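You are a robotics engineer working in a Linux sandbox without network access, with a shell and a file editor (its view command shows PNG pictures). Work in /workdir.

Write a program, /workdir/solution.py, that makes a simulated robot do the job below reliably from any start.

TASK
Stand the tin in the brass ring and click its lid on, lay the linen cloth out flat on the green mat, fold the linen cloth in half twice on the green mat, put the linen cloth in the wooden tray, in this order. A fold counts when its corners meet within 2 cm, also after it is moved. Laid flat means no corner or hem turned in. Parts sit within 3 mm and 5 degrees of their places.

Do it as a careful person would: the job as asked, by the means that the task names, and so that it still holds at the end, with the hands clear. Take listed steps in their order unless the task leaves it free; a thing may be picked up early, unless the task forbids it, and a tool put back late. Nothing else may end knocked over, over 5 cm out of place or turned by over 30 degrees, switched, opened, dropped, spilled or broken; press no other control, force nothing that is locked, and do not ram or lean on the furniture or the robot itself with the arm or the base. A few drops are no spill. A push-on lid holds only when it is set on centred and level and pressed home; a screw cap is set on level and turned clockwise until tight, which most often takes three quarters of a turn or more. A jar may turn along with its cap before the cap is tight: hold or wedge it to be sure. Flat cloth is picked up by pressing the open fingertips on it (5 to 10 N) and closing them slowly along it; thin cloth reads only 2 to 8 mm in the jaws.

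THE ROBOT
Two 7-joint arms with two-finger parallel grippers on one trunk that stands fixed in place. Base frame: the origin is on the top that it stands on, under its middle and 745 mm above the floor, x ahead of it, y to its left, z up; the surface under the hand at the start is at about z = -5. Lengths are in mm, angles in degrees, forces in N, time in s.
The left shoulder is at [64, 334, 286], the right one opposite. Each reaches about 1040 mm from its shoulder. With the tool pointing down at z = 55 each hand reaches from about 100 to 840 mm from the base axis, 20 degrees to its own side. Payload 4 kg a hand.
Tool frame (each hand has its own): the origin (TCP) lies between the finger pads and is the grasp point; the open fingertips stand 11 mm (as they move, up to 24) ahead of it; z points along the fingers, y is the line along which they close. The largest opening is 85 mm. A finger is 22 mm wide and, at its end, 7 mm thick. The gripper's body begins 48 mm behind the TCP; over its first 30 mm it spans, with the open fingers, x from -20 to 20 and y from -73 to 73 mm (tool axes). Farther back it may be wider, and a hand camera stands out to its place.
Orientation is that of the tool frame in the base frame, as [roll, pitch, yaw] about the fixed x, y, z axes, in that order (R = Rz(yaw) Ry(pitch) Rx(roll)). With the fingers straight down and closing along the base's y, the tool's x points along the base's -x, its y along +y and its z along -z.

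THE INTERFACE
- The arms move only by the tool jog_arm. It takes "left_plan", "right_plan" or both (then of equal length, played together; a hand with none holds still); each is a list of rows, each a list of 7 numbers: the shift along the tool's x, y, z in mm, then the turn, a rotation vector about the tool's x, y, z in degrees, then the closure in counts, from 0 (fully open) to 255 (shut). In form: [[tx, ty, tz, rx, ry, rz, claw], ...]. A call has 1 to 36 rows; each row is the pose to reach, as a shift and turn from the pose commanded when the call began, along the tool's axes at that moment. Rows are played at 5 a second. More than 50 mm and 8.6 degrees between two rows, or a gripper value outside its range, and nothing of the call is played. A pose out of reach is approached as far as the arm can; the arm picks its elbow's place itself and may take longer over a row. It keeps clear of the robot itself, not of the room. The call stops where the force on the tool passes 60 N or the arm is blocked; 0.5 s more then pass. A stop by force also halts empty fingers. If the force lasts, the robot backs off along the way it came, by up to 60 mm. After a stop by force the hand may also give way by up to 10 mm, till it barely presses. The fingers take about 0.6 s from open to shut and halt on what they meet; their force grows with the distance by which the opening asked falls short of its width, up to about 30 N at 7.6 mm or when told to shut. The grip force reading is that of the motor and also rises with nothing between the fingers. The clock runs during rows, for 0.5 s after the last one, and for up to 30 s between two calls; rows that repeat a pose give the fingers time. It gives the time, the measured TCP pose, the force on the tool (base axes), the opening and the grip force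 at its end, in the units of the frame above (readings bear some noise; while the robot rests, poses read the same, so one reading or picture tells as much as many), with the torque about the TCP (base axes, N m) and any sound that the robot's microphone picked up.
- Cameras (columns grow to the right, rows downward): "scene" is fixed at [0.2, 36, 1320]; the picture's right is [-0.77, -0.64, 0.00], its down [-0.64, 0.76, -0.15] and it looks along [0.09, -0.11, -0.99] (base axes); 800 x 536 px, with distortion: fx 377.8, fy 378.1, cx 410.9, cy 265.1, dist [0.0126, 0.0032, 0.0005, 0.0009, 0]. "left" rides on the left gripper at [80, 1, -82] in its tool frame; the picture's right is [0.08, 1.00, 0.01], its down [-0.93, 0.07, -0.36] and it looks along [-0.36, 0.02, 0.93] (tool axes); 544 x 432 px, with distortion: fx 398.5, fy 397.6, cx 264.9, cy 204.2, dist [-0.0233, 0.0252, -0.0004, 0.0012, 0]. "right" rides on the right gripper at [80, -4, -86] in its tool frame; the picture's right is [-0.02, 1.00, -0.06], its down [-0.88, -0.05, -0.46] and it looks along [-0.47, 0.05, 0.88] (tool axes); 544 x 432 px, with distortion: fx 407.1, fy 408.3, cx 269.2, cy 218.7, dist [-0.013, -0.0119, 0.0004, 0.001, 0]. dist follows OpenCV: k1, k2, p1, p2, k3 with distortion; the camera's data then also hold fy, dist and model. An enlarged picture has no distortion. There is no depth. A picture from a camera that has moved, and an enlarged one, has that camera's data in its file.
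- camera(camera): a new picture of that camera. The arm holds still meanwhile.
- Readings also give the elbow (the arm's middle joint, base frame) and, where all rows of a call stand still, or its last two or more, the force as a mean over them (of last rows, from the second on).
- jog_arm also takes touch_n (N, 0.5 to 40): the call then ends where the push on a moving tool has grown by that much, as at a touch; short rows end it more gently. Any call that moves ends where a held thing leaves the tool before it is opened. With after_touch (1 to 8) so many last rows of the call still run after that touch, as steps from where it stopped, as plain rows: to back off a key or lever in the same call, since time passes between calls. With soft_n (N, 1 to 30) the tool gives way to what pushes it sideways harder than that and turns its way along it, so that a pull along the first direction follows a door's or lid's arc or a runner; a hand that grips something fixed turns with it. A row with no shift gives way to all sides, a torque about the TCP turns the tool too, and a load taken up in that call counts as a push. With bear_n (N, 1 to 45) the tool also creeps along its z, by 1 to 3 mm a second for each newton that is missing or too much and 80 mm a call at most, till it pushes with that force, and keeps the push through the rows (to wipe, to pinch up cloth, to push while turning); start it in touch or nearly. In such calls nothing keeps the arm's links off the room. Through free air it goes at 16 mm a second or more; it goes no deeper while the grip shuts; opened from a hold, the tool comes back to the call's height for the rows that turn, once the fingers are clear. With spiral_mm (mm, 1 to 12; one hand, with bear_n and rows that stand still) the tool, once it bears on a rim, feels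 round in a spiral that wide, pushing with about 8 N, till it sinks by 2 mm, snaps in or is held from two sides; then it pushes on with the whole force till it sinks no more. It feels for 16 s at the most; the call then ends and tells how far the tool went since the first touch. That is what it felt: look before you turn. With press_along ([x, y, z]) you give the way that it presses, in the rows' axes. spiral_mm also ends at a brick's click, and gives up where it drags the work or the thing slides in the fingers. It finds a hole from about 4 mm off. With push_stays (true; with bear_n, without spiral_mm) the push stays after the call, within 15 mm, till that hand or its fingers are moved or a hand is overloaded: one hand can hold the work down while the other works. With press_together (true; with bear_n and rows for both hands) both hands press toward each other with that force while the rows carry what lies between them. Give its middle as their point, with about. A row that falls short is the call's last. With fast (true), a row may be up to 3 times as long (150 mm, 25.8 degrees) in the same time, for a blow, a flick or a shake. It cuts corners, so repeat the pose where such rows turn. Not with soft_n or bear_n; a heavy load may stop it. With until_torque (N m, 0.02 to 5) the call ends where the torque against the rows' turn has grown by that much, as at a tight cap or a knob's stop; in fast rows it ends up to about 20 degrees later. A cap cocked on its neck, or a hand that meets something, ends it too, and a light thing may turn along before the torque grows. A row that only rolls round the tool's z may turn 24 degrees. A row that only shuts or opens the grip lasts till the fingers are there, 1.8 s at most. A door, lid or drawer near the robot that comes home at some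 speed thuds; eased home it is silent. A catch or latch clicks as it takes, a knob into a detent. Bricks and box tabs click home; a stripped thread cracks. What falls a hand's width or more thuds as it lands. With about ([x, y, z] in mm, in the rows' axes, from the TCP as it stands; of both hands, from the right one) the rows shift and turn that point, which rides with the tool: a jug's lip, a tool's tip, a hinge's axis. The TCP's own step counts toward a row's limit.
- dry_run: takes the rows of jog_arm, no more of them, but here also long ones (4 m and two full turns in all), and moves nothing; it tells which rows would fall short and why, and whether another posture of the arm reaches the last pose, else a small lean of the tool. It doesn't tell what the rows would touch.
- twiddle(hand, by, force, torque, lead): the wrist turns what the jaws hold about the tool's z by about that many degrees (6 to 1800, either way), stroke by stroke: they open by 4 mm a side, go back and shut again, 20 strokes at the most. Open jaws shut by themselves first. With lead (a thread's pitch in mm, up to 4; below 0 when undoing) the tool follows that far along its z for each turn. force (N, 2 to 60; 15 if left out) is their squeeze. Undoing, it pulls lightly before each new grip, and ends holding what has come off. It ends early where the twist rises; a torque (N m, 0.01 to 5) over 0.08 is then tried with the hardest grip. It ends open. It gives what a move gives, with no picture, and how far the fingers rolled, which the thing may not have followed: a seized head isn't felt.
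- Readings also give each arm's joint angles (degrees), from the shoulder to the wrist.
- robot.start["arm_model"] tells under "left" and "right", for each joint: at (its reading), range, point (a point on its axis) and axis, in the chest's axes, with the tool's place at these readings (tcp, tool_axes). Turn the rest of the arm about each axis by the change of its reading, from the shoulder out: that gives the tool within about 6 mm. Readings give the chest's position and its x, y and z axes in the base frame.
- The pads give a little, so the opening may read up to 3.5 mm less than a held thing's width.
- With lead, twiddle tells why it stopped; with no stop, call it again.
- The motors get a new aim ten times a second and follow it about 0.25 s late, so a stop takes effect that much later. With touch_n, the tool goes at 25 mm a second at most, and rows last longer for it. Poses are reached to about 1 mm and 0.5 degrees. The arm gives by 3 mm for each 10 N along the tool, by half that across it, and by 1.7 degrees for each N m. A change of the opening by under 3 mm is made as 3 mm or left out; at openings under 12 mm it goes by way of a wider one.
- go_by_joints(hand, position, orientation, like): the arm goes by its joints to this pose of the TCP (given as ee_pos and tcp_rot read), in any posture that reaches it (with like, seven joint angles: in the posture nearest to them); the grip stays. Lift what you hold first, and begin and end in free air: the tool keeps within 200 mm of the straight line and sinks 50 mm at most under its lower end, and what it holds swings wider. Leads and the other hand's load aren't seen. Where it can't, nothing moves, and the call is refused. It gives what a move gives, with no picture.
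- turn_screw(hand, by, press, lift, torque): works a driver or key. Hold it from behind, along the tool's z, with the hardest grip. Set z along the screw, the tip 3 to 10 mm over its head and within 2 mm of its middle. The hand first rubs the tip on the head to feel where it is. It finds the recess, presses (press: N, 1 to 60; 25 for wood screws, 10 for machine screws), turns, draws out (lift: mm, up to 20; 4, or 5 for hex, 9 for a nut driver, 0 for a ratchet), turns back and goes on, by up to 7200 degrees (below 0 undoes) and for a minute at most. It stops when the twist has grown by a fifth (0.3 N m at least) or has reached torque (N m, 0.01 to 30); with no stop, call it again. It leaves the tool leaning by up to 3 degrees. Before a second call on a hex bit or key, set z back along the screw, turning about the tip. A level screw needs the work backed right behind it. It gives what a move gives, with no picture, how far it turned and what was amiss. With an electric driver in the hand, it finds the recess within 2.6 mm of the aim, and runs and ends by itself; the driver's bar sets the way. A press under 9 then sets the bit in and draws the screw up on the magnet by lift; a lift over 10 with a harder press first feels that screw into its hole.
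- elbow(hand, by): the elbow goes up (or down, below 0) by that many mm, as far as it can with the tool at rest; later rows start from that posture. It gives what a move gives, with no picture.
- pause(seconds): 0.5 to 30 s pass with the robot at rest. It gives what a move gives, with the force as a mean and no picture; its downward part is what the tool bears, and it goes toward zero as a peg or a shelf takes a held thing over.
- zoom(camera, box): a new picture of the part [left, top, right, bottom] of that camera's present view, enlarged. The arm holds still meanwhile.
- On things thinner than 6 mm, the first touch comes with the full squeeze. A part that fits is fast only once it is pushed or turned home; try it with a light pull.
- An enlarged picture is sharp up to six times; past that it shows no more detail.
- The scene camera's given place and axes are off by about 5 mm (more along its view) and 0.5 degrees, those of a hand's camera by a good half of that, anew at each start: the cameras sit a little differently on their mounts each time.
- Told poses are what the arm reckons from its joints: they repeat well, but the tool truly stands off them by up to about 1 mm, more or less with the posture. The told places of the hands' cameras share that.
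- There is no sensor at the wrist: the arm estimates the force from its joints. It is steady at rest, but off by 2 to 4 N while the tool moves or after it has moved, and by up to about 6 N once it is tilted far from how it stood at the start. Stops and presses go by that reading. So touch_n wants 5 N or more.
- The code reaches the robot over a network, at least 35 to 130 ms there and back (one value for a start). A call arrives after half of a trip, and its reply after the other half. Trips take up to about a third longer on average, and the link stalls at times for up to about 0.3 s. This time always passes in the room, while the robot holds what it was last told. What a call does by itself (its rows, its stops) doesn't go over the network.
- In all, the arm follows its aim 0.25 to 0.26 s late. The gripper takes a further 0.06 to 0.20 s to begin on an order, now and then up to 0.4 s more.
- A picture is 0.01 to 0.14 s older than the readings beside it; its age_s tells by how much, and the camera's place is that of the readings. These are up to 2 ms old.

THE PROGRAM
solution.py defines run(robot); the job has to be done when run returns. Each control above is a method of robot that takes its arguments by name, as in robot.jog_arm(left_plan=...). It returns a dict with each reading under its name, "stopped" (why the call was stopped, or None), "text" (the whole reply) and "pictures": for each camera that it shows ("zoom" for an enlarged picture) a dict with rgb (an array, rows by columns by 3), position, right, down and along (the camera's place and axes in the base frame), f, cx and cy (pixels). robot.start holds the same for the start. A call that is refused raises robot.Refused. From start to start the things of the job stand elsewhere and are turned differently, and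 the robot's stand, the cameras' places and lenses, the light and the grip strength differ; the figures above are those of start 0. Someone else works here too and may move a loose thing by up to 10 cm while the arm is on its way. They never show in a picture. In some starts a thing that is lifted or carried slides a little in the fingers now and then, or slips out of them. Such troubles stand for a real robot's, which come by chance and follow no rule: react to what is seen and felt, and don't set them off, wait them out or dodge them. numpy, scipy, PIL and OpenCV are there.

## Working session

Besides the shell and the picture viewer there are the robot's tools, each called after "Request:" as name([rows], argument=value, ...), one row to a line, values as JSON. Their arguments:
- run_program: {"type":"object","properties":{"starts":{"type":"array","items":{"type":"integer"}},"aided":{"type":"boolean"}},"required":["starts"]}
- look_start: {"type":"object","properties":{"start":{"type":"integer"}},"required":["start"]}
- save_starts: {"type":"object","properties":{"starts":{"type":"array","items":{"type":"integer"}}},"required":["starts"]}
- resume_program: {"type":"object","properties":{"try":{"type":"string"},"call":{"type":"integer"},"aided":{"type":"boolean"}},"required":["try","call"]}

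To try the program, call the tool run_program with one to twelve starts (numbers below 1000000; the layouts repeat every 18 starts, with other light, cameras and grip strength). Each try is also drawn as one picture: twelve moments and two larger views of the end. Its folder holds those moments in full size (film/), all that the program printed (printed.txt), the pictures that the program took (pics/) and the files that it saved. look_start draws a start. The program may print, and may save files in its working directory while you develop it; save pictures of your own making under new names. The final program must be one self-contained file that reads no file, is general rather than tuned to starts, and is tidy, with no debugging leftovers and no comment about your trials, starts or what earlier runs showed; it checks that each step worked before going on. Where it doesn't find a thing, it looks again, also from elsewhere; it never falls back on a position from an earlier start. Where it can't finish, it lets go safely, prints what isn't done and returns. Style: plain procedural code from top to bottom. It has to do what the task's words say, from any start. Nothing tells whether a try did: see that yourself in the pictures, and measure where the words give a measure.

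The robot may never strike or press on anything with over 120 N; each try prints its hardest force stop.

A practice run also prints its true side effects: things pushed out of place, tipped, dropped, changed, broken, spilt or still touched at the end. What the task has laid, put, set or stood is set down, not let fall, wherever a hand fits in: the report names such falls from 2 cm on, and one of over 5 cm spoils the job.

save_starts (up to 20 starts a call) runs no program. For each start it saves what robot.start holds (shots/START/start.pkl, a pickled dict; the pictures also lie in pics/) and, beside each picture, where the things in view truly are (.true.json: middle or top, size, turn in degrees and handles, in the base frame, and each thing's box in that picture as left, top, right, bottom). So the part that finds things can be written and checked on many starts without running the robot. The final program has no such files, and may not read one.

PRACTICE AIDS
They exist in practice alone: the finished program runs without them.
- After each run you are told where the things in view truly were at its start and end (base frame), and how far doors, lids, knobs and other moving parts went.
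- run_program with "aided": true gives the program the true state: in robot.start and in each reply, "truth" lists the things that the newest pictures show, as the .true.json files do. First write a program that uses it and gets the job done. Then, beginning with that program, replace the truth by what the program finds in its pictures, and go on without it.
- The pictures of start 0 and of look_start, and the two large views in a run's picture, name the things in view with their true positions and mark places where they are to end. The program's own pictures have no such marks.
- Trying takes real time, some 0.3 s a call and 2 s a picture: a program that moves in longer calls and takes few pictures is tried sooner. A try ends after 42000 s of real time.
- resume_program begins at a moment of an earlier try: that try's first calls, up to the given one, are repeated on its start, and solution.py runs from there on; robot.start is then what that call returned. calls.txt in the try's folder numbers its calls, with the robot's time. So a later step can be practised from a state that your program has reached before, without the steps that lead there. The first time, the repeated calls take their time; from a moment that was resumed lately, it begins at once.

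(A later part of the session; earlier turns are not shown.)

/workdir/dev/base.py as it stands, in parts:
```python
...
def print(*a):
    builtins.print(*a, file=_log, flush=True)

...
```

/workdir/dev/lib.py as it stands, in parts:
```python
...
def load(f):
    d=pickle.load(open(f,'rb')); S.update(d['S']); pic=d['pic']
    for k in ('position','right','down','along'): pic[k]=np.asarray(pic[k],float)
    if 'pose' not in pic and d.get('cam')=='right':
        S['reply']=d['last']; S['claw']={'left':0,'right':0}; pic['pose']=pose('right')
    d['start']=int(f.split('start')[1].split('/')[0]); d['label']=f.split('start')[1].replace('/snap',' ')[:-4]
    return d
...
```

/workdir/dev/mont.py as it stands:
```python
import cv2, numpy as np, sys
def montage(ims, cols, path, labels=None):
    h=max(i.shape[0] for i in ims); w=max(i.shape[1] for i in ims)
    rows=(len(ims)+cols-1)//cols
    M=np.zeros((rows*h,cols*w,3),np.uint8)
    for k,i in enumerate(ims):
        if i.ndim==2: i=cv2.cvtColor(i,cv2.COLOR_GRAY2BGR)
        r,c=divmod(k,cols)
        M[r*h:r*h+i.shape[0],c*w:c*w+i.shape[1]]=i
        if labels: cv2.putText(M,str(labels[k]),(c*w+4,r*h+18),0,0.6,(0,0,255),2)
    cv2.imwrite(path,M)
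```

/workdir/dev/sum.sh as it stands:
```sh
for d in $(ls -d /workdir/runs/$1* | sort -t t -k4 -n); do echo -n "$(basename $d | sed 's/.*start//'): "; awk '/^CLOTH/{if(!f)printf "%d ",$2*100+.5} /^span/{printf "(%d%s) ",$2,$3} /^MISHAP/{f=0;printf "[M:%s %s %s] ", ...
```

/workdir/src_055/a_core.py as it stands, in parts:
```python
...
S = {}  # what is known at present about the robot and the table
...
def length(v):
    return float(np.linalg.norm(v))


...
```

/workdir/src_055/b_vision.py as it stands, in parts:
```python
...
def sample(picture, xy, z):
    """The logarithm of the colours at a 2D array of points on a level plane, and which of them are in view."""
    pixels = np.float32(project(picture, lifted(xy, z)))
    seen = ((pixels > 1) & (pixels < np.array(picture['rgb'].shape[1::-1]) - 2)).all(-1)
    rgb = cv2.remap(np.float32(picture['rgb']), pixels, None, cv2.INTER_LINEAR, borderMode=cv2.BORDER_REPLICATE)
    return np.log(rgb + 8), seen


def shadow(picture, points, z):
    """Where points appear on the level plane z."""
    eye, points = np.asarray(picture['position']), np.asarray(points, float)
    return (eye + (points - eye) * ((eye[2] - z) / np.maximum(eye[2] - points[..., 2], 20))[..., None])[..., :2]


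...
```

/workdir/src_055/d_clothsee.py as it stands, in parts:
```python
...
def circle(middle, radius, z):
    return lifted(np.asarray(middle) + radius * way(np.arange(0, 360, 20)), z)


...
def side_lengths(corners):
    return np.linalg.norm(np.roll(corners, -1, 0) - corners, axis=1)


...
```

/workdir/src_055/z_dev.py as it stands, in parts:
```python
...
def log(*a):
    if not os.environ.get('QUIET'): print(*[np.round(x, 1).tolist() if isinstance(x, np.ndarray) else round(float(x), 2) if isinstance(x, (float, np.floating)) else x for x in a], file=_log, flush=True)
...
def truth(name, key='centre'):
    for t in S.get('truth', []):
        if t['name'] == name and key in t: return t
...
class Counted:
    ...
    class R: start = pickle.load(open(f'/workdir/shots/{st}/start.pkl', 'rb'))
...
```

```bash
cd /workdir && sh dev/sum.sh 052; sh dev/sum.sh 053; ls runs | tail -30; nproc; free -g
```

```text
101: tin lid  31 F 41 [M:fingers got cloth] 41 (253g) 51 (302g) 88 (305O) 82 PB 100 FOLD1 {[3 -1] w3 b1 G6} FOLD2 {[-2 -2 -3 1] w2 b3 G9} {[-2 0] w2 b3 G11} TRAY {[-5 -3 -3 -3] w3 b2 G9} t=686 rt=1595
102: tin lid {edge -0} 28 F 37 (312g) 45 (287g) 83 (309O) 82 PB 98 (306I) 98 (280g) 87 (306O) 79 PB 99 PB 99 (316O) 78 PB 98 FOLD1 {[-1 3] w2 b3 G32} FOLD2 {[3 1 3 4] w3 b7 G34} {[5 3] w2 b5 G33} TRAY {[-4 1 -5 -1] w2 b3 G31} t=1042 rt=2189
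107: tin lid  29 F 37 (218g) 78 (315O) 79 PB 99 FOLD1 {[-1 2] w4 b4 G8} FOLD2 {[8 -1 3 3] w4 b4 G32} SLIP {[5 10] w4 b3 G35} TRAY {[-14 -14 -24 -14] w12 b8 G57} t=570 rt=1363
90: tin lid  28 F 33 (354g) 33 (223g) 65 (307O) 77 PB 95 (311I) 98 (313O) 81 PB 99 (306I) 99 (308O) 81 PB 100 (310I) 99 (306O) 75 PB 94 (289O) 79 PB 97 (293I) 91 (314I) 86 (315I) 84 [M:fingers got cloth] 80 (296I) 97 (305O) 72 PB 90 (386g) 51 SH [M:fingers got cloth] 50 (261g) 39 [M:cloth slipped hand] 40 (207g) 38 [M:fingers got cloth] 38 SH 22 (231g) 60 (272g) 67 (238g) 56 (264g) 82 (303O) 79 PB 98 (315I) 98 (305O) 81 PB 98 (309I) 91 (311O) 78 PB 100 (290I) 91 s(307O) <<p: the cloth would not lie flat>> t=2594 rt=5350
91: tin lid spiral  27 F 32 [M:fingers got cloth] 33 (279g) 49 [M:cloth slipped hand] 39 (275g) 63 (309O) 78 PB 98 (304O) 80 PB 99 (289I) 96 s(303I) FOLD1 {[-1 2] w2 b4 G9} FOLD2 {[1 -2 -1 2] w2 b3 G9} {[1 2] w2 b2 G21} TRAY {[-2 -2 -2 2] w2 b2 G12} t=941 rt=2105
92: tin lid SLIP lid  25 F 38 [M:cloth slipped hand] 37 (215g) 82 (297g) 84 (300O) 77 PB 93 (310I) 93 (306I) 93 (293O) 78 PB 95 FOLD1 {[-8 -2] w10 b6 G26} [M:end of edge] <<t be folded and put away neatly>> t=793 rt=1705
93: tin spiral lid  27 F 29 (250g) 63 (301O) 77 PB 98 FOLD1 {[-2 -2] w4 b4 G7} FOLD2 {[3 4 12 8] w12 b8 G23} {[16 7] w20 b16 G34} [M:folded cloth edge] <<t be folded and put away neatly>> t=533 rt=1242
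94: tin lid  25 F [M:fingers got cloth] 26 F 29 (217g) 60 (309O) 77 PB 96 FOLD1 {[-1 3] w3 b3 G10} FOLD2 {[-2 -1 3 6] w2 b3 G11} {[3 2] w2 b3 G14} TRAY {[2 3 -1 0] w5 b4 G9} t=591 rt=1396
95: tin lid  27 F 54 SLIP [M:cloth was hand] 33 (190g) 37 (293g) 41 (298g) 68 (308O) 79 PB 96 FOLD1 {[-0 -1] w2 b2 G15} FOLD2 REF {[8 1 -0 7] w3 b4 G17} {[1 8] w2 b3 G17} TRAY {[-3 -1 1 7] w3 b3 G21} t=758 rt=1820
96: tin lid SLIP lid spiral  30 F 34 [M:cloth slipped hand] 31 [M:cloth slipped hand] 33 (343g) 58 (291I) 96 FOLD1 {[1 -1] w5 b3 G13} FOLD2 {[-1 -2 3 6] w4 b3 G18} {[5 4] w3 b4 G22} {[3 3] w3 b4 G23} TRAY {[1 3 -5 -1] w3 b4 G19} t=716 rt=1704
97: tin lid  27 F 31 (259g) 35 (231g) 75 (332g) 84 (304I) 97 (309I) 97 (304O) 81 PB 97 (308O) 81 PB 99 s(310I) FOLD1 {[3 1] w3 b3 G22} FOLD2 REF {[4 -0 1 6] w7 b7 G22} {[2 3] w2 b3 G26} TRAY {[-1 2 -1 1] w3 b3 G32} t=981 rt=2183
99: tin lid  26 F 50 (219g) 70 (279O) 74 PB 90 (300I) 96 FOLD1 {[-3 -9] w7 b3 G14} FOLD2 {[-1 0 2 4] w4 b4 G19} {[5 -0] w2 b3 G21} TRAY {[-1 2 1 -2] w3 b4 G16} t=618 rt=1474
108: tin lid  28 F 33 (290g) 42 (270g) 51 (257g) 55 (397g) 53 (301O) 77 PB 99 ssss 98 (315I) 98 ssss 99 (309I) 98 ssss 96 PB 97 ssss 98 (301O) 82 PB 100 PB 100 ssss 100 (316O) 83 PB 100 PB 100 ssss 100 PB 99 ssss 99 PB 100 PB 100 ssss 100 PB 100 ssss 100 PB 100 (309I) << RuntimeError('dev time limit')>> <<RuntimeError: dev time limit>> t=1785 rt=3008
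110: tin lid  25 F 37 (225g) 55 (240g) 73 (266g) 70 (270g) 65 (265g) 86 (302O) 74 PB 100 (309I) 98 ssss 99 (301O) 81 PB 100 ssss 99 (289g) 85 (306O) 78 PB 100 ssss 98 (299I) 94 ssss 94 (302I) 100 ssss 97 (300I) 96 ssss 97 (309O) 81 PB 99 sss<< RuntimeError('dev time limit')>> <<RuntimeError: dev time limit>> t=1666 rt=3003
111: tin lid  27 F 28 (235g) 46 (255g) 88 (280O) 77 PB 94 ssss 93 FOLD1 {[-9 2] w9 b10 G19} [M:folded cloth's meet] 47 PI 47 (321g) 47 SLIP [M:cloth was hand] 50 (239g) 77 (308O) 73 PI 76 (308I) 82 (305I) 93 ssss 95 FOLD1 {[-1 1] w5 b4 G12} {shift -11} {shift -11.5} FOLD2 {[14 12 -10 4] w5 b6 G21} [M:folded cloth's meet] 26 (186g) 71 (315I) 93 (301I) 92 ssss 93 (308O) 70 PB 90 (307I) << RuntimeError('dev time limit')>> <<RuntimeError: dev time limit>> t=1507 rt=3016
114: tin spiral lid {edge -0} 30 F 41 (236g) 73 (291I) 94 ssss 94 FOLD1 {[3 1] w3 b3 G10} {shift -3} {shift -1.5} FOLD2 {[1 10 3 8] w5 b4 G24} {[4 5] w2 b3 G27} TRAY {[9 2 -1 2] w7 b6 G15} t=600 rt=1180
116: tin spiral lid spiral  31 F 35 (327g) 41 (227g) 36 (224g) 35 (189g) 32 (235g) 36 SH 32 (255g) 45 (279g) 74 [M:fingers got cloth] 78 (324I) 80 (304O) 78 PB 95 (306O) 78 PB 96 (308O) 80 PB 94 (318I) 96 (305I) 96 (306I) 97 (308I) << RuntimeError('dev time limit')>> <<RuntimeError: dev time limit>> t=1368 rt=3000
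118: tin spiral lid  23 F 28 (292g) 25 (278g) 33 (207g) 57 (299O) 72 PB 91 [M:cloth slipped hand] 35 (255g) 67 (272g) 65 (334g) 69 (318g) 69 (295I) 90 (299I) 93 ssss 95 PB 96 ssss 94 PB 96 ssss 94 (311I) 95 PB 97 ssss 96 PB 97 ssss 97 PB 96 sss<< RuntimeError('dev time limit')>> <<RuntimeError: dev time limit>> t=1551 rt=3001
120: tin lid  28 F 36 (283g) 32 SLIP [M:cloth was hand] 45 (318g) 70 SH 33 (206g) 73 (250g) 74 (274g) 72 (300g) 56 (294g) 56 SH 34 (259g) 44 (257g) 44 (251g) 67 (267g) 68 (325g) 50 (282g) 41 (263g) 47 SH << RuntimeError('dev time limit')>> <<RuntimeError: dev time limit>> t=1258 rt=3000
121: tin lid  26 F 28 (215g) 32 (250g) 68 (313O) 75 PB 90 ssss 90 PB 91 ssss 90 PB 91 ssss 90 PB 93 ssss 90 (309I) 91 ssss 94 (308I) 96 ssss 95 FOLD1 {[-4 -1] w3 b2 G14} {shift -1} {shift 2} FOLD2 {[3 3 6 10] w4 b5 G12} {[6 4] w5 b5 G12} {[6 3] w4 b6 G13} TRAY {[1 4 2 3] w4 b4 G13} t=1327 rt=2368
122: tin spiral lid spiral  27 F 31 (250g) 50 (249g) 51 (261g) 70 (279I) 75 (306I) 88 (294O) 78 PB 96 ssss 95 (303I) 96 ssss 98 FOLD1 {[-2 0] w4 b6 G13} {shift -2.5} {shift -2.5} FOLD2 {[2 2 -0 4] w3 b4 G25} {[1 4] w2 b3 G32} TRAY {[-0 1 0 2] w3 b4 G28} t=1052 rt=2217
123: tin lid  28 F 32 (271g) 52 (273g) 74 (305O) 77 PB 99 ssss 98 PB 99 ssss 97 PB 98 ssss 98 PB 98 PB 99 ssss 98 PB 98 ssss 98 PB 98 (309I) 98 ssss 98 FOLD1 {[2 3] w4 b3 G9} {shift -4} {shift 3.5} FOLD2 {[-2 -0 3 5] w2 b3 G15} {[4 1] w2 b2 G18} TRAY {[-1 1 -1 -1] w2 b2 G16} t=1297 rt=2284
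124: tin spiral lid  25 F 27 (235g) 49 (255g) 53 (241g) 54 (190g) 65 (271g) 79 (306O) 77 PB 97 ssss 96 PB 98 ssss 97 PB 98 ssss 96 PB 98 ssss 97 PB 97 ssss 97 PB 97 ssss 97 PB 98 ssss 98 PB 98 PB 98 ssss 97 PB 97 ssss 98 FOLD1 {[0 -2] w4 b3 G13} {shift -5} {shift -8} FOLD2 {[1 12 3 1] w7 b7 G20} {[2 5] w7 b7 G20} {[0 6] w7 b6 G21} OOR OOR TRAY {[11 5 -3 -1] w6 b7 G16} t=1795 rt=2916
125: tin lid  29 F 37 (215g) 55 (315g) 85 (301O) 79 PB 99 (308I) 92 (305O) 81 PB 98 ssss 99 (308O) 83 PB 99 ssss 98 (289I) 99 ssss 98 PB 99 ssss 97 PB 98 ssss 97 PB 99 ssss 96 (307I) 99 ssss 98 (312I) 100 ssss 98 (302O) 75 PB 93 ssss 91 PB 92 ssss 91 PB << RuntimeError('dev time limit')>> <<RuntimeError: dev time limit>> t=1759 rt=3002
052_start97
052_start99
053_start108
053_start110
053_start111
053_start114
053_start116
053_start118
053_start120
053_start121
053_start122
053_start123
053_start124
053_start125
054_start122
055_start126
055_start128
055_start129
055_start132
055_start133
055_start134
055_start136
055_start138
055_start140
055_start141
055_start142
055_start143
056_start143
057_start143
058_start143
2
               total        used        free      shared  buff/cache   available
Mem:               3           0           3           0           0           3
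Swap:              0           0           0
```

```bash
cd /workdir/dev && cat t16.py | head -50; cat sum.sh; cat raw2.py; ls /workdir/runs | sed 's/_.*//' | uniq -c | tail -22 | tr '\n' ' '; df -h /workdir | tail -1
```

```text
import os; os.environ['QUIET']='1'
from lib import *
for r in sum([sorted(glob.glob(f'/workdir/runs/{p}_*')) for p in sys.argv[1].split(',')],[]):
    sn=sorted(glob.glob(r+'/snap*.pkl'),key=lambda f:int(f.split('snap')[1][:-4])); load(sn[-1])
    on=False; s=''; f=lambda d:'%3d,%3d'%(round(d[0]),round(d[1])); tag=None
    for l in open(r+'/log.txt'):
        if l.startswith('FOLD1'):
            order=[np.argmax(P[:,:2]@d) for d in ([-1,1],[-1,-1],[1,-1],[1,1])]; tag='f1'; s=r.split('start')[1].rjust(4)
        elif l.startswith(('under l','taken l','over l')) and s:
            q=np.array(eval(l[l.index('['):l.index(']')+1])); tip=np.array(uv(tip_place(q))); tag=l.split()[0]
        elif l.startswith('NOTE shift') and s: tag='look'; s+=' sh%5.1f'%float(l.split()[2])
        elif l.startswith('FOLD2'): tag='end'
        elif l.startswith('CLOTH'):
            P=np.array(eval(l[l.index('[['):]),float)
            if tag and s:
                Q=P[order]; low,top=Q[:2,:2].mean(0),Q[2:,:2].mean(0)
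                if tag=='f1': low0,top0=low,top
                elif tag=='under': s+=' | under top %s'%f(top-top0)
                elif tag=='taken': s+=' | taken low %s top-tip %s'%(f(low-low0),f(top-tip))
                elif tag=='look': s+=(' | look low %s'%f(low-low0) if '| look' not in s else '')
                elif tag=='over': s+=' | down low %s top-tip %s z %2d'%(f(low-low0),f(top-tip),Q[2:,2].mean())
                elif tag=='end': print(s+' | end low %s top-tip %s top-low %s'%(f(low-low0),f(top-tip),f(top-low))); s=''
            tag=None
for d in $(ls -d /workdir/runs/$1* | sort -t t -k4 -n); do echo -n "$(basename $d | sed 's/.*start//'): "; awk '/^CLOTH/{if(!f)printf "%d ",$2*100+.5} /^span/{printf "(%d%s) ",$2,$3} /^MISHAP/{f=0;printf "[M:%s %s %s] ",$3,$4,$NF} /^pull back/{printf "PB "} /^stroke /{f=1;printf "s"} /^SMOOTHED/{f=0;printf " "} /^pull in/{printf "PI "} /^fetch/{printf "F "} /^shake/{printf "SH "} /^FOLD/{f=1;printf "%s ",$1} /^NOTE/{$1="";printf "{%s } ",$0} /^TRAY/{printf "TRAY "} /out of reach/{printf "OOR "} /refused/{printf "REF "} /^seated/{printf "spiral "} /^moved/{printf "moved "} /left the tool/{printf "SLIP "} /^take /{printf "%s ",$2} /Error|GiveUp:|Mishap:/{printf "<<%s>> ",substr($0,length($0)-30)} /^END r/{printf "t=%d rt=%s",$4,$6}' $d/log.txt | sed 's/\.0//g; s/excess //g; s/, / /g; s/wavy /w/g; s/blunt /b/g; s/gap /G/g; s/{ edge [0-9]* }//; s/{ /{/g; s/ }/}/g'; echo; done
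import os; os.environ['QUIET']='1'
from lib import *
# usage: raw2.py '053_start114:33,34 ...' cols W ; raw snaps with true corners
ims=[]; W=int(sys.argv[3])
for part in sys.argv[1].split():
    r,idx=part.split(':')
    for i in idx.split(','):
        d=load(f'/workdir/runs/{r}/snap{int(i):02d}.pkl'); pic=d['pic']; im=pic['rgb'][...,::-1].copy(); T=truth('linen cloth')
        for k,p in enumerate(T['own_corners'] if T else []):
            cv2.circle(im,tuple(np.int32(project(pic,p))),3,[(0,0,255),(0,140,255),(255,0,255),(255,0,0)][k],1)
        im=cv2.resize(im,(W,int(W*im.shape[0]/im.shape[1])),interpolation=cv2.INTER_AREA); cv2.putText(im,d['label'],(2,12),0,.42,(0,0,255),1); ims.append(im)
montage(ims,int(sys.argv[2]),'/workdir/out/m1.png')
      1 037       1 038       1 039       1 040       1 041       1 042       1 043       1 044      12 045       1 046       1 047       1 048      12 049       1 050       1 051      12 052      12 053       1 054      12 055       1 056       1 057       1 058 /dev/vda        252G  7.1G   75G   9% /
```

```bash
cd /workdir/dev && cat > tab.py <<'E'
import glob,sys,numpy as np
# corners: Lr (front-right in flat), Ur (rear-right), Uf (rear-left), Lf (front-left); all relative to the stack's mean, in the frame of fold 2
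for r in sum([sorted(glob.glob(f'/workdir/runs/{p}_*')) for p in sys.argv[1].split(',')],[]):
    s=''; f=lambda d:'%3d,%3d'%(round(d[0]),round(d[1])); tag=None; last=''
    G=lambda P:np.linalg.norm(P[:,None]-P,axis=-1).max()
    for l in open(r+'/log.txt'):
        if l.startswith('span'): last=last[-2:]+l.split()[2]
        if l.startswith('FOLD1'):
            if s: print(s)
            order=[np.argmax(P[:,:2]@d) for d in ([-1,1],[-1,-1],[1,-1],[1,1])]; tag='f1'; Q=P[order]
            s=r.split('start')[1].rjust(3)+' '+last.rjust(3)+' z'+','.join('%d'%z for z in Q[:,2]).ljust(10)+' k%3d'%(np.linalg.norm(Q[0]-Q[2])-np.linalg.norm(Q[1]-Q[3]))
        elif l.startswith('FOLD2'): tag='f2'
        elif l.startswith('TRAY'): tag='tray'
        elif l.startswith('CLOTH'):
            P=np.array(eval(l[l.index('[['):]),float)
            if tag and s:
                Q=P[order]
                if tag=='f1': s+=' |r %s f %s'%(f(Q[0]-Q[1]),f(Q[3]-Q[2]))
                if tag=='f2': s+=' |'+' '.join(f(q-Q[1]) for q in Q[[0,2,3]])+' G%2d'%G(Q)
                if tag=='tray': R=np.c_[Q[:,1],-Q[:,0]]; s+=' |'+' '.join(f(q-R[1]) for q in R[[0,2,3]])+' G%2d'%G(Q)
            tag=None
    if s: print(s)
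E
python3 tab.py 045,049,052,053,055
```

```text
 47 OIO z0,16,0,2   k  2 |r  -2, -8 f   1, -4 | -4, -6 -34,-63 -31,-47 G72
 49 gOI z0,7,2,1    k  3 |r -16,-12 f -12,-10 |-15,-15  -8,-36 -19,-18 G37
 50 ggO z1,6,1,4    k -9 |r  -3,  2 f   0,  3 | -7, -2 -10,-17 -12, -5 G19 |  9, -2  -1,  3  29,-11 G33
 51 gOI z3,3,2,8    k  9 |r   0, -2 f  -1,  0 | -1, -3   7,-35   6,-24 G36
 52 gIO z0,3,0,6    k -5 |r   1,  5 f  -6, -1 | -3,  5 -22,-25 -37,-10 G39
 57 gII z7,0,0,5    k-17 |r -26, 18 f  -4,-10 |-27, 18  15,-33  18, -4 G66
 60 ggO z0,0,0,0    k  1 |r  -2,  2 f  -5,  0 |-10, -4 -28,-10 -137,125 G185
 63 gOI z0,4,1,1    k  2 |r  -1,  2 f  -8, -3 | -4, -1 -24,-64 -33,-55 G68
 72 OOO z0,14,0,0   k  7 |r   4, -7 f  -4, -3 |  1, -4   2,-18  -1,-14 G18 | 34, 26  38,-18  38,-11 G44
 73 gII z0,0,2,2    k -1 |r  -6, -1 f  -3, -9 |-11,  2  -1,-12  -2,  5 G19
 75  gO z1,0,6,0    k -2 |r  -5, -9 f   5,  0 | -2, -6 -10, -5  -2,  0 G12 | -3, -3 -11, -1  -1,  2 G11
 76 ggO z0,0,1,0    k -2 |r  -2,  9 f -12,  4 | -3,  6  -8,-15 -17,-14 G24
 80 IIO z2,1,1,3    k -3 |r  -4,  0 f  -4,  5 | -3, -2   0,-19  -2,-18 G19
 82 OII z1,1,2,1    k -5 |r  -3,  5 f  -4,  3 | -4,  4  -2, -9  -7,-10 G14 | -5,  4  -3, -8  -3, -4 G12
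 87 OOO z2,1,1,4    k-12 |r  -2, -5 f   3, 11 |  1, -4 -13, 12  -3,  7 G23 |  3, -2 -15, 14  -2,  6 G25
 88 IIO z1,3,1,7    k  5 |r  -3,  2 f  -8, -8 | -2,  3  -2,-15 -11, -8 G21
 89 ggO z2,1,2,1    k  7 |r  -3,  0 f  -6, -2 | -3, -3  -1,-20  -8, -9 G20 |-56,  8  87,-163  82,-154 G222
101 ggO z0,2,0,2    k -2 |r  -5,  4 f  -4,  0 | -5,  3  -1, -2  -6,  1 G 9 | -5,  4  -2, -3  -2,  5 G 9
102 gOO z1,2,1,1    k -3 |r -28, 15 f  -5, -1 |-28, 16  -1, -4  -4,  4 G33 |-21, 20  -1, -4  -5,  3 G31
107  gO z1,3,1,1    k 10 |r   5, -5 f  -7,  4 |  5, -5  -2, 25  -4, 25 G32 |  7, -3 -39, 29  -5, 53 G57
 91 OII z10,0,0,0   k-10 |r  -6,  6 f  -5,  2 | -7,  7  -6,  2  -9,  3 G10 |-11,  4  -3,  2  -4,  5 G11
 92 IIO z1,3,1,9    k  0 |r -24, -7 f  -6,-12
 93  gO z0,0,2,0    k -7 |r  -4,  0 f  -4,  4 | -3,  1  11,-16  13,-14 G22
 94  gO z4,0,2,0    k-12 |r  -4,  3 f  -7,  4 | -3,  4  -4,  4 -10,  5 G11 | -7,  4  -4,  4  -9,  3 G 9
 95 ggO z6,0,8,0    k -5 |r  -1,  9 f  -6, 10 |  2, 10   7, 15   1, 16 G16 |  3, 12   5, 20   1, 19 G20
 96  gI z3,0,0,9    k -2 |r   2,  6 f -10,  3 |  1,  7  -3, 11 -12, 11 G18 | -3,  4  -7, 10 -15, 11 G19
 97 OOI z15,4,4,1   k -9 |r -17, 15 f  -5, -5 |-17, 14  -4, -2  -6, 17 G22 |-14,  0  -3, -2   2, 20 G31
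 99 gOI z0,0,0,7    k  1 |r  -5, -5 f  -5, -8 | -5, -5  -7,-10 -13, -5 G19 | -4, -4  -8, -7 -12, -1 G15
111 ggO z0,6,0,4    k-16 |r   0, 13 f  -5, 18
111 OII z2,4,0,2    k  0 |r  -3,  5 f -12,  0 | -3,  7  13, -4  -1,  8 G20
114  gI z10,0,4,0   k  2 |r  -2,  2 f  -6,  7 | -4,  2  14,  7   9,  7 G23 | -1,  0  11,  8  10,  8 G14
121 OII z1,1,1,1    k-16 |r  -1,  9 f  -2, 13 | -3, 11   4,  7   5,  4 G12 | -3, 13  -1,  6   3,  6 G13
122 IOI z5,6,0,11   k  9 |r  -4,-10 f  -2, -6 | -3, -7   8,  1   2, 10 G25 |  2, -6   5,  2   3, 15 G27
123 gOI z2,1,1,4    k  0 |r  -9, -2 f  -6, -5 |-10, -2  -3,  2  -9,  8 G15 | -7, -1  -1,  3  -4, 11 G15
124 ggO z0,2,0,9    k  5 |r  -4, -3 f  -8, -5 | -4,  0  15,  5   3,  8 G20 | -1,  2  14,  5   2,  8 G16
129 IgO z0,6,0,5    k-13 |r -14, 12 f  -6, -9
132 gOI z0,5,0,10   k  0 |r  -3, -8 f -11,  9 | -1, -6  -4,  6 -13,  3 G25
132 IIO z0,0,12,2   k-20 |r   2, 12 f -15, 26 |  2, 11  -2, -3 -16,-15 G33
133 IOI z5,17,6,1   k 15 |r  -7,-12 f  -4,-14 |-10, -2   1, -2  -3, 18 G23 | -6, -3   2, -3   3, 19 G25
136 gOI z1,7,2,1    k  8 |r  -6, -5 f  -5, -7 | -6, -5  -2,-28 -19,-20 G28
136 ggO z1,12,1,3   k  0 |r  12,  6 f  -7,  5
138 ggO z16,2,1,1   k-15 |r   6,  9 f  -8, -1 |  9,  8  -8,-29 -13, 61 G90
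140 ggO z4,4,1,1    k-11 |r  -1, 10 f -12,  3 | -2,  7  -5,-20 -11, 25 G45
142 gOI z1,1,1,2    k  5 |r  -3, -7 f  -3, -7 | -2, -6 -13,-26 -12, -9 G29
142 IgO z5,7,2,1    k  2 |r  -5, -5 f  -1, -4 | -2,  3  -1, -5  -1,  7 G12 | -2,  1  -3, -8  -1,  3 G11
143 IOO z3,0,6,0    k 10 |r -11,-16 f  -8, -7
143 IIO z1,0,5,0    k  1 |r -14,-12 f -26, -4
```

```bash
cd /workdir/dev && cat lib.py; cat sh3.py; grep -n "FOLD\|TRAY\|snap" ../runs/055_start142/log.txt | tail -22; grep -n "FOLD\|TRAY\|snap" ../runs/055_start133/log.txt | tail -22
```

```text
import os,glob,json,sys
os.environ['OFFLINE']='1'
sys.path.insert(0,'/workdir/dev')
from mont import montage
for _f in sorted(glob.glob('/workdir/src/*.py')): exec(compile(open(_f).read(),_f,'exec'))
def things(st):
    return sum([json.load(open(f'/workdir/shots/{st%18}/pics/000_{c}.true.json'))['things'] for c in('scene','left','right')],[])+[dict(name='green mat',top=[240,153,-4],size=[960,680],yaw=102)]
def thing(st,name,key='centre'): return [t for t in things(st) if t['name']==name and key in t][0]
def load(f):
    d=pickle.load(open(f,'rb')); S.update(d['S']); pic=d['pic']
    for k in ('position','right','down','along'): pic[k]=np.asarray(pic[k],float)
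    if 'pose' not in pic and d.get('cam')=='right':
        S['reply']=d['last']; S['claw']={'left':0,'right':0}; pic['pose']=pose('right')
    d['start']=int(f.split('start')[1].split('/')[0]); d['label']=f.split('start')[1].replace('/snap',' ')[:-4]
    return d
def snaps(pat,tags=None):
    for f in sorted(glob.glob(f'/workdir/runs/{pat}/snap*.pkl')):
        d=load(f)
        if tags is None or d['tag'] in tags.split(','): yield d
def bgr(view): return np.uint8(np.clip(np.exp(view['colour'])-8,0,255))[...,::-1].copy()
_fc=find_cloth
def find_cloth(pic,middle=None): return _fc(pic if middle is None else mat_view(pic))
import sys, glob, os, cv2
sys.path.insert(0,'/workdir/dev')
from mont import montage
# usage: sh3.py run '72:-3,-2 73:-1' W   (indices into the hand-camera/zoom pictures of the try)
fs=[]
for part in sys.argv[2].split():
    sts,idx=part.split(':')
    for st in sts.split(','):
        g=[f for f in sorted(glob.glob(f'/workdir/runs/{sys.argv[1]}_start{st}/pics/*.png'), key=lambda f:int(os.path.basename(f).split('_')[0])) if 'scene' not in f]
        fs+=[g[int(i)] for i in idx.split(',')]
W=int(sys.argv[3]) if len(sys.argv)>3 else 266
ims=[cv2.imread(f) for f in fs]
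ims=[i[:, (i.shape[1]-int(i.shape[0]*1.25))//2:(i.shape[1]+int(i.shape[0]*1.25))//2] if i.shape[1]>1.3*i.shape[0] else i for i in ims]
ims=[cv2.resize(i,(W,int(W*.8)),interpolation=cv2.INTER_AREA) for i in ims]
montage(ims,min(len(ims),int(sys.argv[4]) if len(sys.argv)>4 else 1600//W),'/workdir/out/m1.png',[f.split('/')[3][9:]+':'+os.path.basename(f)[:-4] for f in fs]); print(len(fs))
291:  snap 61 cloth call 439 t 1081.8
303:  snap 62 cloth call 463 t 1139.1
304:  snap 63 cloth call 465 t 1141.0
314:  snap 64 cloth call 487 t 1197.8
315:  snap 65 cloth call 489 t 1200.1
325:  snap 66 cloth call 509 t 1252.6
326:  snap 67 cloth call 511 t 1254.1
334:  snap 68 cloth call 526 t 1291.2
343:FOLD1
344:  snap 69 cloth call 544 t 1347.7
358:  snap 70 over call 555 t 1373.5
359:  snap 71 over call 556 t 1373.5
362:  snap 72 over call 558 t 1375.8
363:  snap 73 over call 559 t 1375.8
366:  snap 74 over call 561 t 1377.9
367:  snap 75 over call 562 t 1377.9
374:FOLD2 {'left': 0, 'right': 2}
375:  snap 76 cloth call 572 t 1397.8
381:  snap 77 cloth call 584 t 1433.4
386:  snap 78 cloth call 586 t 1438.8
407:TRAY
408:  snap 79 bay call 608 t 1498.6
155:  snap 36 cloth call 265 t 589.9
156:  snap 37 cloth call 267 t 592.0
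166:  snap 38 cloth call 288 t 649.1
174:  snap 39 cloth call 303 t 684.4
175:  snap 40 cloth call 305 t 686.5
185:  snap 41 cloth call 329 t 746.7
186:  snap 42 cloth call 331 t 748.8
195:FOLD1
196:  snap 43 cloth call 349 t 794.4
210:  snap 44 over call 360 t 819.5
211:  snap 45 over call 361 t 819.5
214:  snap 46 over call 363 t 821.8
215:  snap 47 over call 364 t 821.8
218:  snap 48 over call 366 t 823.6
219:  snap 49 over call 367 t 823.6
226:FOLD2 {'left': 0, 'right': 2}
227:  snap 50 cloth call 377 t 842.4
233:  snap 51 cloth call 389 t 878.3
240:  snap 52 cloth call 400 t 904.4
245:  snap 53 cloth call 402 t 909.3
264:TRAY
265:  snap 54 bay call 424 t 960.5
```

```bash
cd /workdir/dev && cat > crop.py <<'E'
import os; os.environ['QUIET']='1'
from lib import *
# crops round the corner stack in the picture after FOLD2
ims=[]
for r in sum([sorted(glob.glob(f'/workdir/runs/{p}_*')) for p in sys.argv[1].split(',')],[]):
    L=open(r+'/log.txt').read().split('\n')
    for i,l in enumerate(L):
        if l.startswith(sys.argv[2]):
            n=int([x for x in L[i:] if x.startswith('  snap')][0].split()[1])
            d=load(f'{r}/snap{n:02d}.pkl'); T=truth('linen cloth')
            if not T: continue
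            P=np.array(T['own_corners']); c=np.median(P,0)[:2]
            t=np.arange(-50,50,.3); grid=c+t[None,:,None]*-S['u']+t[:,None,None]*-S['v']
            col,_=sample(d['pic'],grid,S['z0']+6); im=np.exp(col)-8; im=np.uint8(np.clip(im/np.percentile(im,97)*245,0,255))[...,::-1].copy()
            for k,p in enumerate(P[np.argsort(P[:,2])]):
                p=shadow(d['pic'],p,S['z0']+6)
                cv2.circle(im,(int((50-(p-c)@S['u'])/.3),int((50-(p-c)@S['v'])/.3)),3,[(0,0,255),(0,140,255),(255,0,255),(255,0,0)][k],1)
            cv2.putText(im,d['label']+' '+str(np.sort(np.int32(P[:,2]-S['z0']))),(2,12),0,.42,(0,0,255),1); ims.append(im)
montage(ims[:15],5,'/workdir/out/m1.png')
E
python3 crop.py 052,053 FOLD2
```

```text
(no output)
```

View /workdir/out/m1.png

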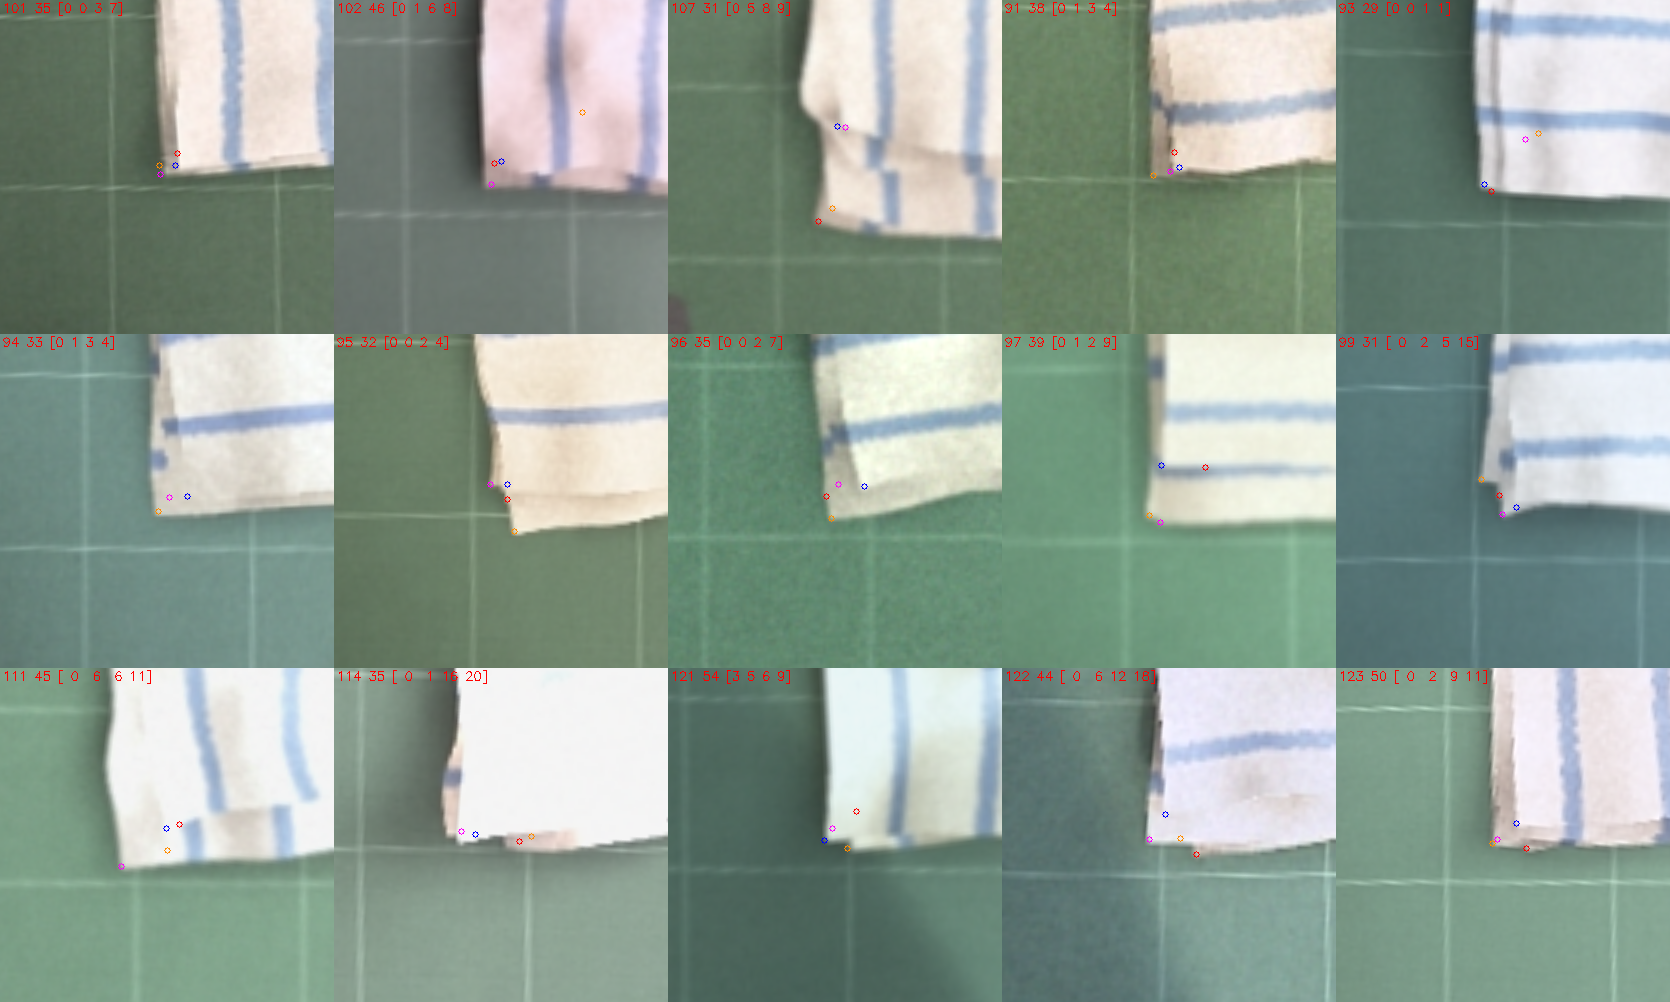

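```bash
cd /workdir/dev && cat > tab2.py <<'E'
import os; os.environ['QUIET']='1'
from lib import *
ims=[]
for r in sum([sorted(glob.glob(f'/workdir/runs/{p}_*')) for p in sys.argv[1].split(',')],[]):
    f=lambda d:'%3d,%3d'%(round(d[0]),round(d[1])); tag=None; last=''; ns=[]
    for l in open(r+'/log.txt'):
        if l.startswith('span'): last=last[-2:]+l.split()[2]
        if l.startswith('  snap'): ns.append(int(l.split()[1]))
        if l.startswith('FOLD1'):
            order=[np.argmax(P[:,:2]@d) for d in ([-1,1],[-1,-1],[1,-1],[1,1])]; tag='f1'; Q=P[order]; keep=lastns
            s=r.split('start')[1].rjust(3)+' '+last.rjust(3)+' z'+','.join('%d'%z for z in Q[:,2]).ljust(10)+' k%3d'%(np.linalg.norm(Q[0]-Q[2])-np.linalg.norm(Q[1]-Q[3]))+' R,rear,L,front %s'%np.int32(side_lengths(Q[:,:2]).round())+' v %d %d'%(Q[0,1],Q[3,1])
        elif l.startswith('CLOTH'):
            P=np.array(eval(l[l.index('[['):]),float)
            if ns: lastns=ns
            ns=[]
            if tag:
                Q=P[order]; print(s+' |r %s f %s'%(f(Q[0]-Q[1]),f(Q[3]-Q[2])), '***' if length((Q[0]-Q[1])[:2])>15 else '', 'z',Q[:2,2])
            tag=None
E
python3 tab2.py 045,049,052,053,055
```

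```text
 47 OIO z0,16,0,2   k  2 R,rear,L,front [329 325 334 332] v -17 -17 |r  -2, -8 f   1, -4  z [ 0. 17.]
 49 gOI z0,7,2,1    k  3 R,rear,L,front [326 331 321 333] v -31 -26 |r -16,-12 f -12,-10 *** z [3. 9.]
 50 ggO z1,6,1,4    k -9 R,rear,L,front [336 327 335 330] v -22 -26 |r  -3,  2 f   0,  3  z [2. 8.]
 51 gOI z3,3,2,8    k  9 R,rear,L,front [318 330 331 333] v -20 -22 |r   0, -2 f  -1,  0  z [2. 6.]
 52 gIO z0,3,0,6    k -5 R,rear,L,front [331 328 335 330] v -19 -18 |r   1,  5 f  -6, -1  z [0. 5.]
 57 gII z7,0,0,5    k-17 R,rear,L,front [322 332 333 305] v -35 -20 |r -26, 18 f  -4,-10 *** z [9. 0.]
 60 ggO z0,0,0,0    k  1 R,rear,L,front [337 337 336 332] v -25 -25 |r  -2,  2 f  -5,  0  z [0. 2.]
 63 gOI z0,4,1,1    k  2 R,rear,L,front [336 335 329 332] v -22 -25 |r  -1,  2 f  -8, -3  z [2. 5.]
 72 OOO z0,14,0,0   k  7 R,rear,L,front [328 329 332 330] v -21 -17 |r   4, -7 f  -4, -3  z [ 3. 19.]
 73 gII z0,0,2,2    k -1 R,rear,L,front [328 324 334 326] v -24 -20 |r  -6, -1 f  -3, -9  z [3. 0.]
 75  gO z1,0,6,0    k -2 R,rear,L,front [330 321 326 334] v -26 -16 |r  -5, -9 f   5,  0  z [0. 0.]
 76 ggO z0,0,1,0    k -2 R,rear,L,front [335 334 335 332] v -28 -26 |r  -2,  9 f -12,  4  z [0. 0.]
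 80 IIO z2,1,1,3    k -3 R,rear,L,front [333 323 335 332] v -11 -16 |r  -4,  0 f  -4,  5  z [1. 1.]
 82 OII z1,1,2,1    k -5 R,rear,L,front [333 335 336 330] v -26 -22 |r  -3,  5 f  -4,  3  z [1. 1.]
 87 OOO z2,1,1,4    k-12 R,rear,L,front [325 308 315 330] v -18 -20 |r  -2, -5 f   3, 11  z [1. 6.]
 88 IIO z1,3,1,7    k  5 R,rear,L,front [337 332 335 330] v -17 -9 |r  -3,  2 f  -8, -8  z [1. 2.]
 89 ggO z2,1,2,1    k  7 R,rear,L,front [335 328 337 330] v -17 -24 |r  -3,  0 f  -6, -2  z [1. 1.]
101 ggO z0,2,0,2    k -2 R,rear,L,front [335 336 337 332] v -16 -14 |r  -5,  4 f  -4,  0  z [0. 1.]
102 gOO z1,2,1,1    k -3 R,rear,L,front [333 333 327 322] v -16 -23 |r -28, 15 f  -5, -1 *** z [6. 3.]
107  gO z1,3,1,1    k 10 R,rear,L,front [332 316 334 331] v -16 -18 |r   5, -5 f  -7,  4  z [1. 5.]
 91 OII z10,0,0,0   k-10 R,rear,L,front [330 333 336 328] v -22 -20 |r  -6,  6 f  -5,  2  z [0. 0.]
 92 IIO z1,3,1,9    k  0 R,rear,L,front [321 331 328 326] v -28 -25 |r -24, -7 f  -6,-12 *** z [3. 2.]
 93  gO z0,0,2,0    k -7 R,rear,L,front [332 318 335 331] v -22 -17 |r  -4,  0 f  -4,  4  z [0. 0.]
 94  gO z4,0,2,0    k-12 R,rear,L,front [332 317 334 328] v -23 -16 |r  -4,  3 f  -7,  4  z [0. 2.]
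 95 ggO z6,0,8,0    k -5 R,rear,L,front [332 325 330 331] v -15 -21 |r  -1,  9 f  -6, 10  z [0. 0.]
 96  gI z3,0,0,9    k -2 R,rear,L,front [330 333 317 325] v -29 -39 |r   2,  6 f -10,  3  z [0. 0.]
 97 OOI z15,4,4,1   k -9 R,rear,L,front [305 331 333 317] v -38 -18 |r -17, 15 f  -5, -5 *** z [1. 1.]
 99 gOI z0,0,0,7    k  1 R,rear,L,front [329 327 323 321] v -24 -21 |r  -5, -5 f  -5, -8  z [0. 2.]
111 ggO z0,6,0,4    k-16 R,rear,L,front [310 323 334 330] v -47 -43 |r   0, 13 f  -5, 18  z [4. 8.]
111 OII z2,4,0,2    k  0 R,rear,L,front [330 326 323 326] v -35 -46 |r  -3,  5 f -12,  0  z [0. 4.]
114  gI z10,0,4,0   k  2 R,rear,L,front [312 323 330 329] v -54 -52 |r  -2,  2 f  -6,  7  z [0. 0.]
121 OII z1,1,1,1    k-16 R,rear,L,front [324 330 326 335] v -48 -45 |r  -1,  9 f  -2, 13  z [6. 8.]
122 IOI z5,6,0,11   k  9 R,rear,L,front [331 329 333 331] v -32 -36 |r  -4,-10 f  -2, -6  z [0. 6.]
123 gOI z2,1,1,4    k  0 R,rear,L,front [332 334 329 329] v -55 -53 |r  -9, -2 f  -6, -5  z [1. 2.]
124 ggO z0,2,0,9    k  5 R,rear,L,front [330 332 327 330] v -51 -28 |r  -4, -3 f  -8, -5  z [ 4. 10.]
129 IgO z0,6,0,5    k-13 R,rear,L,front [318 324 331 322] v -32 -20 |r -14, 12 f  -6, -9 *** z [11. 12.]
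132 gOI z0,5,0,10   k  0 R,rear,L,front [328 313 324 330] v -26 -31 |r  -3, -8 f -11,  9  z [1. 8.]
132 IIO z0,0,12,2   k-20 R,rear,L,front [330 311 323 327] v -28 -28 |r   2, 12 f -15, 26  z [0. 1.]
133 IOI z5,17,6,1   k 15 R,rear,L,front [315 329 324 321] v -39 -31 |r  -7,-12 f  -4,-14  z [ 2. 17.]
136 gOI z1,7,2,1    k  8 R,rear,L,front [331 330 329 328] v -27 -30 |r  -6, -5 f  -5, -7  z [1. 8.]
136 ggO z1,12,1,3   k  0 R,rear,L,front [332 329 326 325] v -37 -14 |r  12,  6 f  -7,  5  z [ 8. 16.]
138 ggO z16,2,1,1   k-15 R,rear,L,front [321 311 332 323] v -22 -31 |r   6,  9 f  -8, -1  z [1. 6.]
140 ggO z4,4,1,1    k-11 R,rear,L,front [333 322 334 331] v -20 -18 |r  -1, 10 f -12,  3  z [1. 8.]
142 gOI z1,1,1,2    k  5 R,rear,L,front [332 334 334 332] v -27 -21 |r  -3, -7 f  -3, -7  z [2. 5.]
142 IgO z5,7,2,1    k  2 R,rear,L,front [325 320 329 319] v -17 -28 |r  -5, -5 f  -1, -4  z [6. 8.]
143 IOO z3,0,6,0    k 10 R,rear,L,front [329 325 330 327] v -31 -17 |r -11,-16 f  -8, -7 *** z [0. 0.]
143 IIO z1,0,5,0    k  1 R,rear,L,front [326 316 331 327] v -22 -21 |r -14,-12 f -26, -4 *** z [3. 0.]
```

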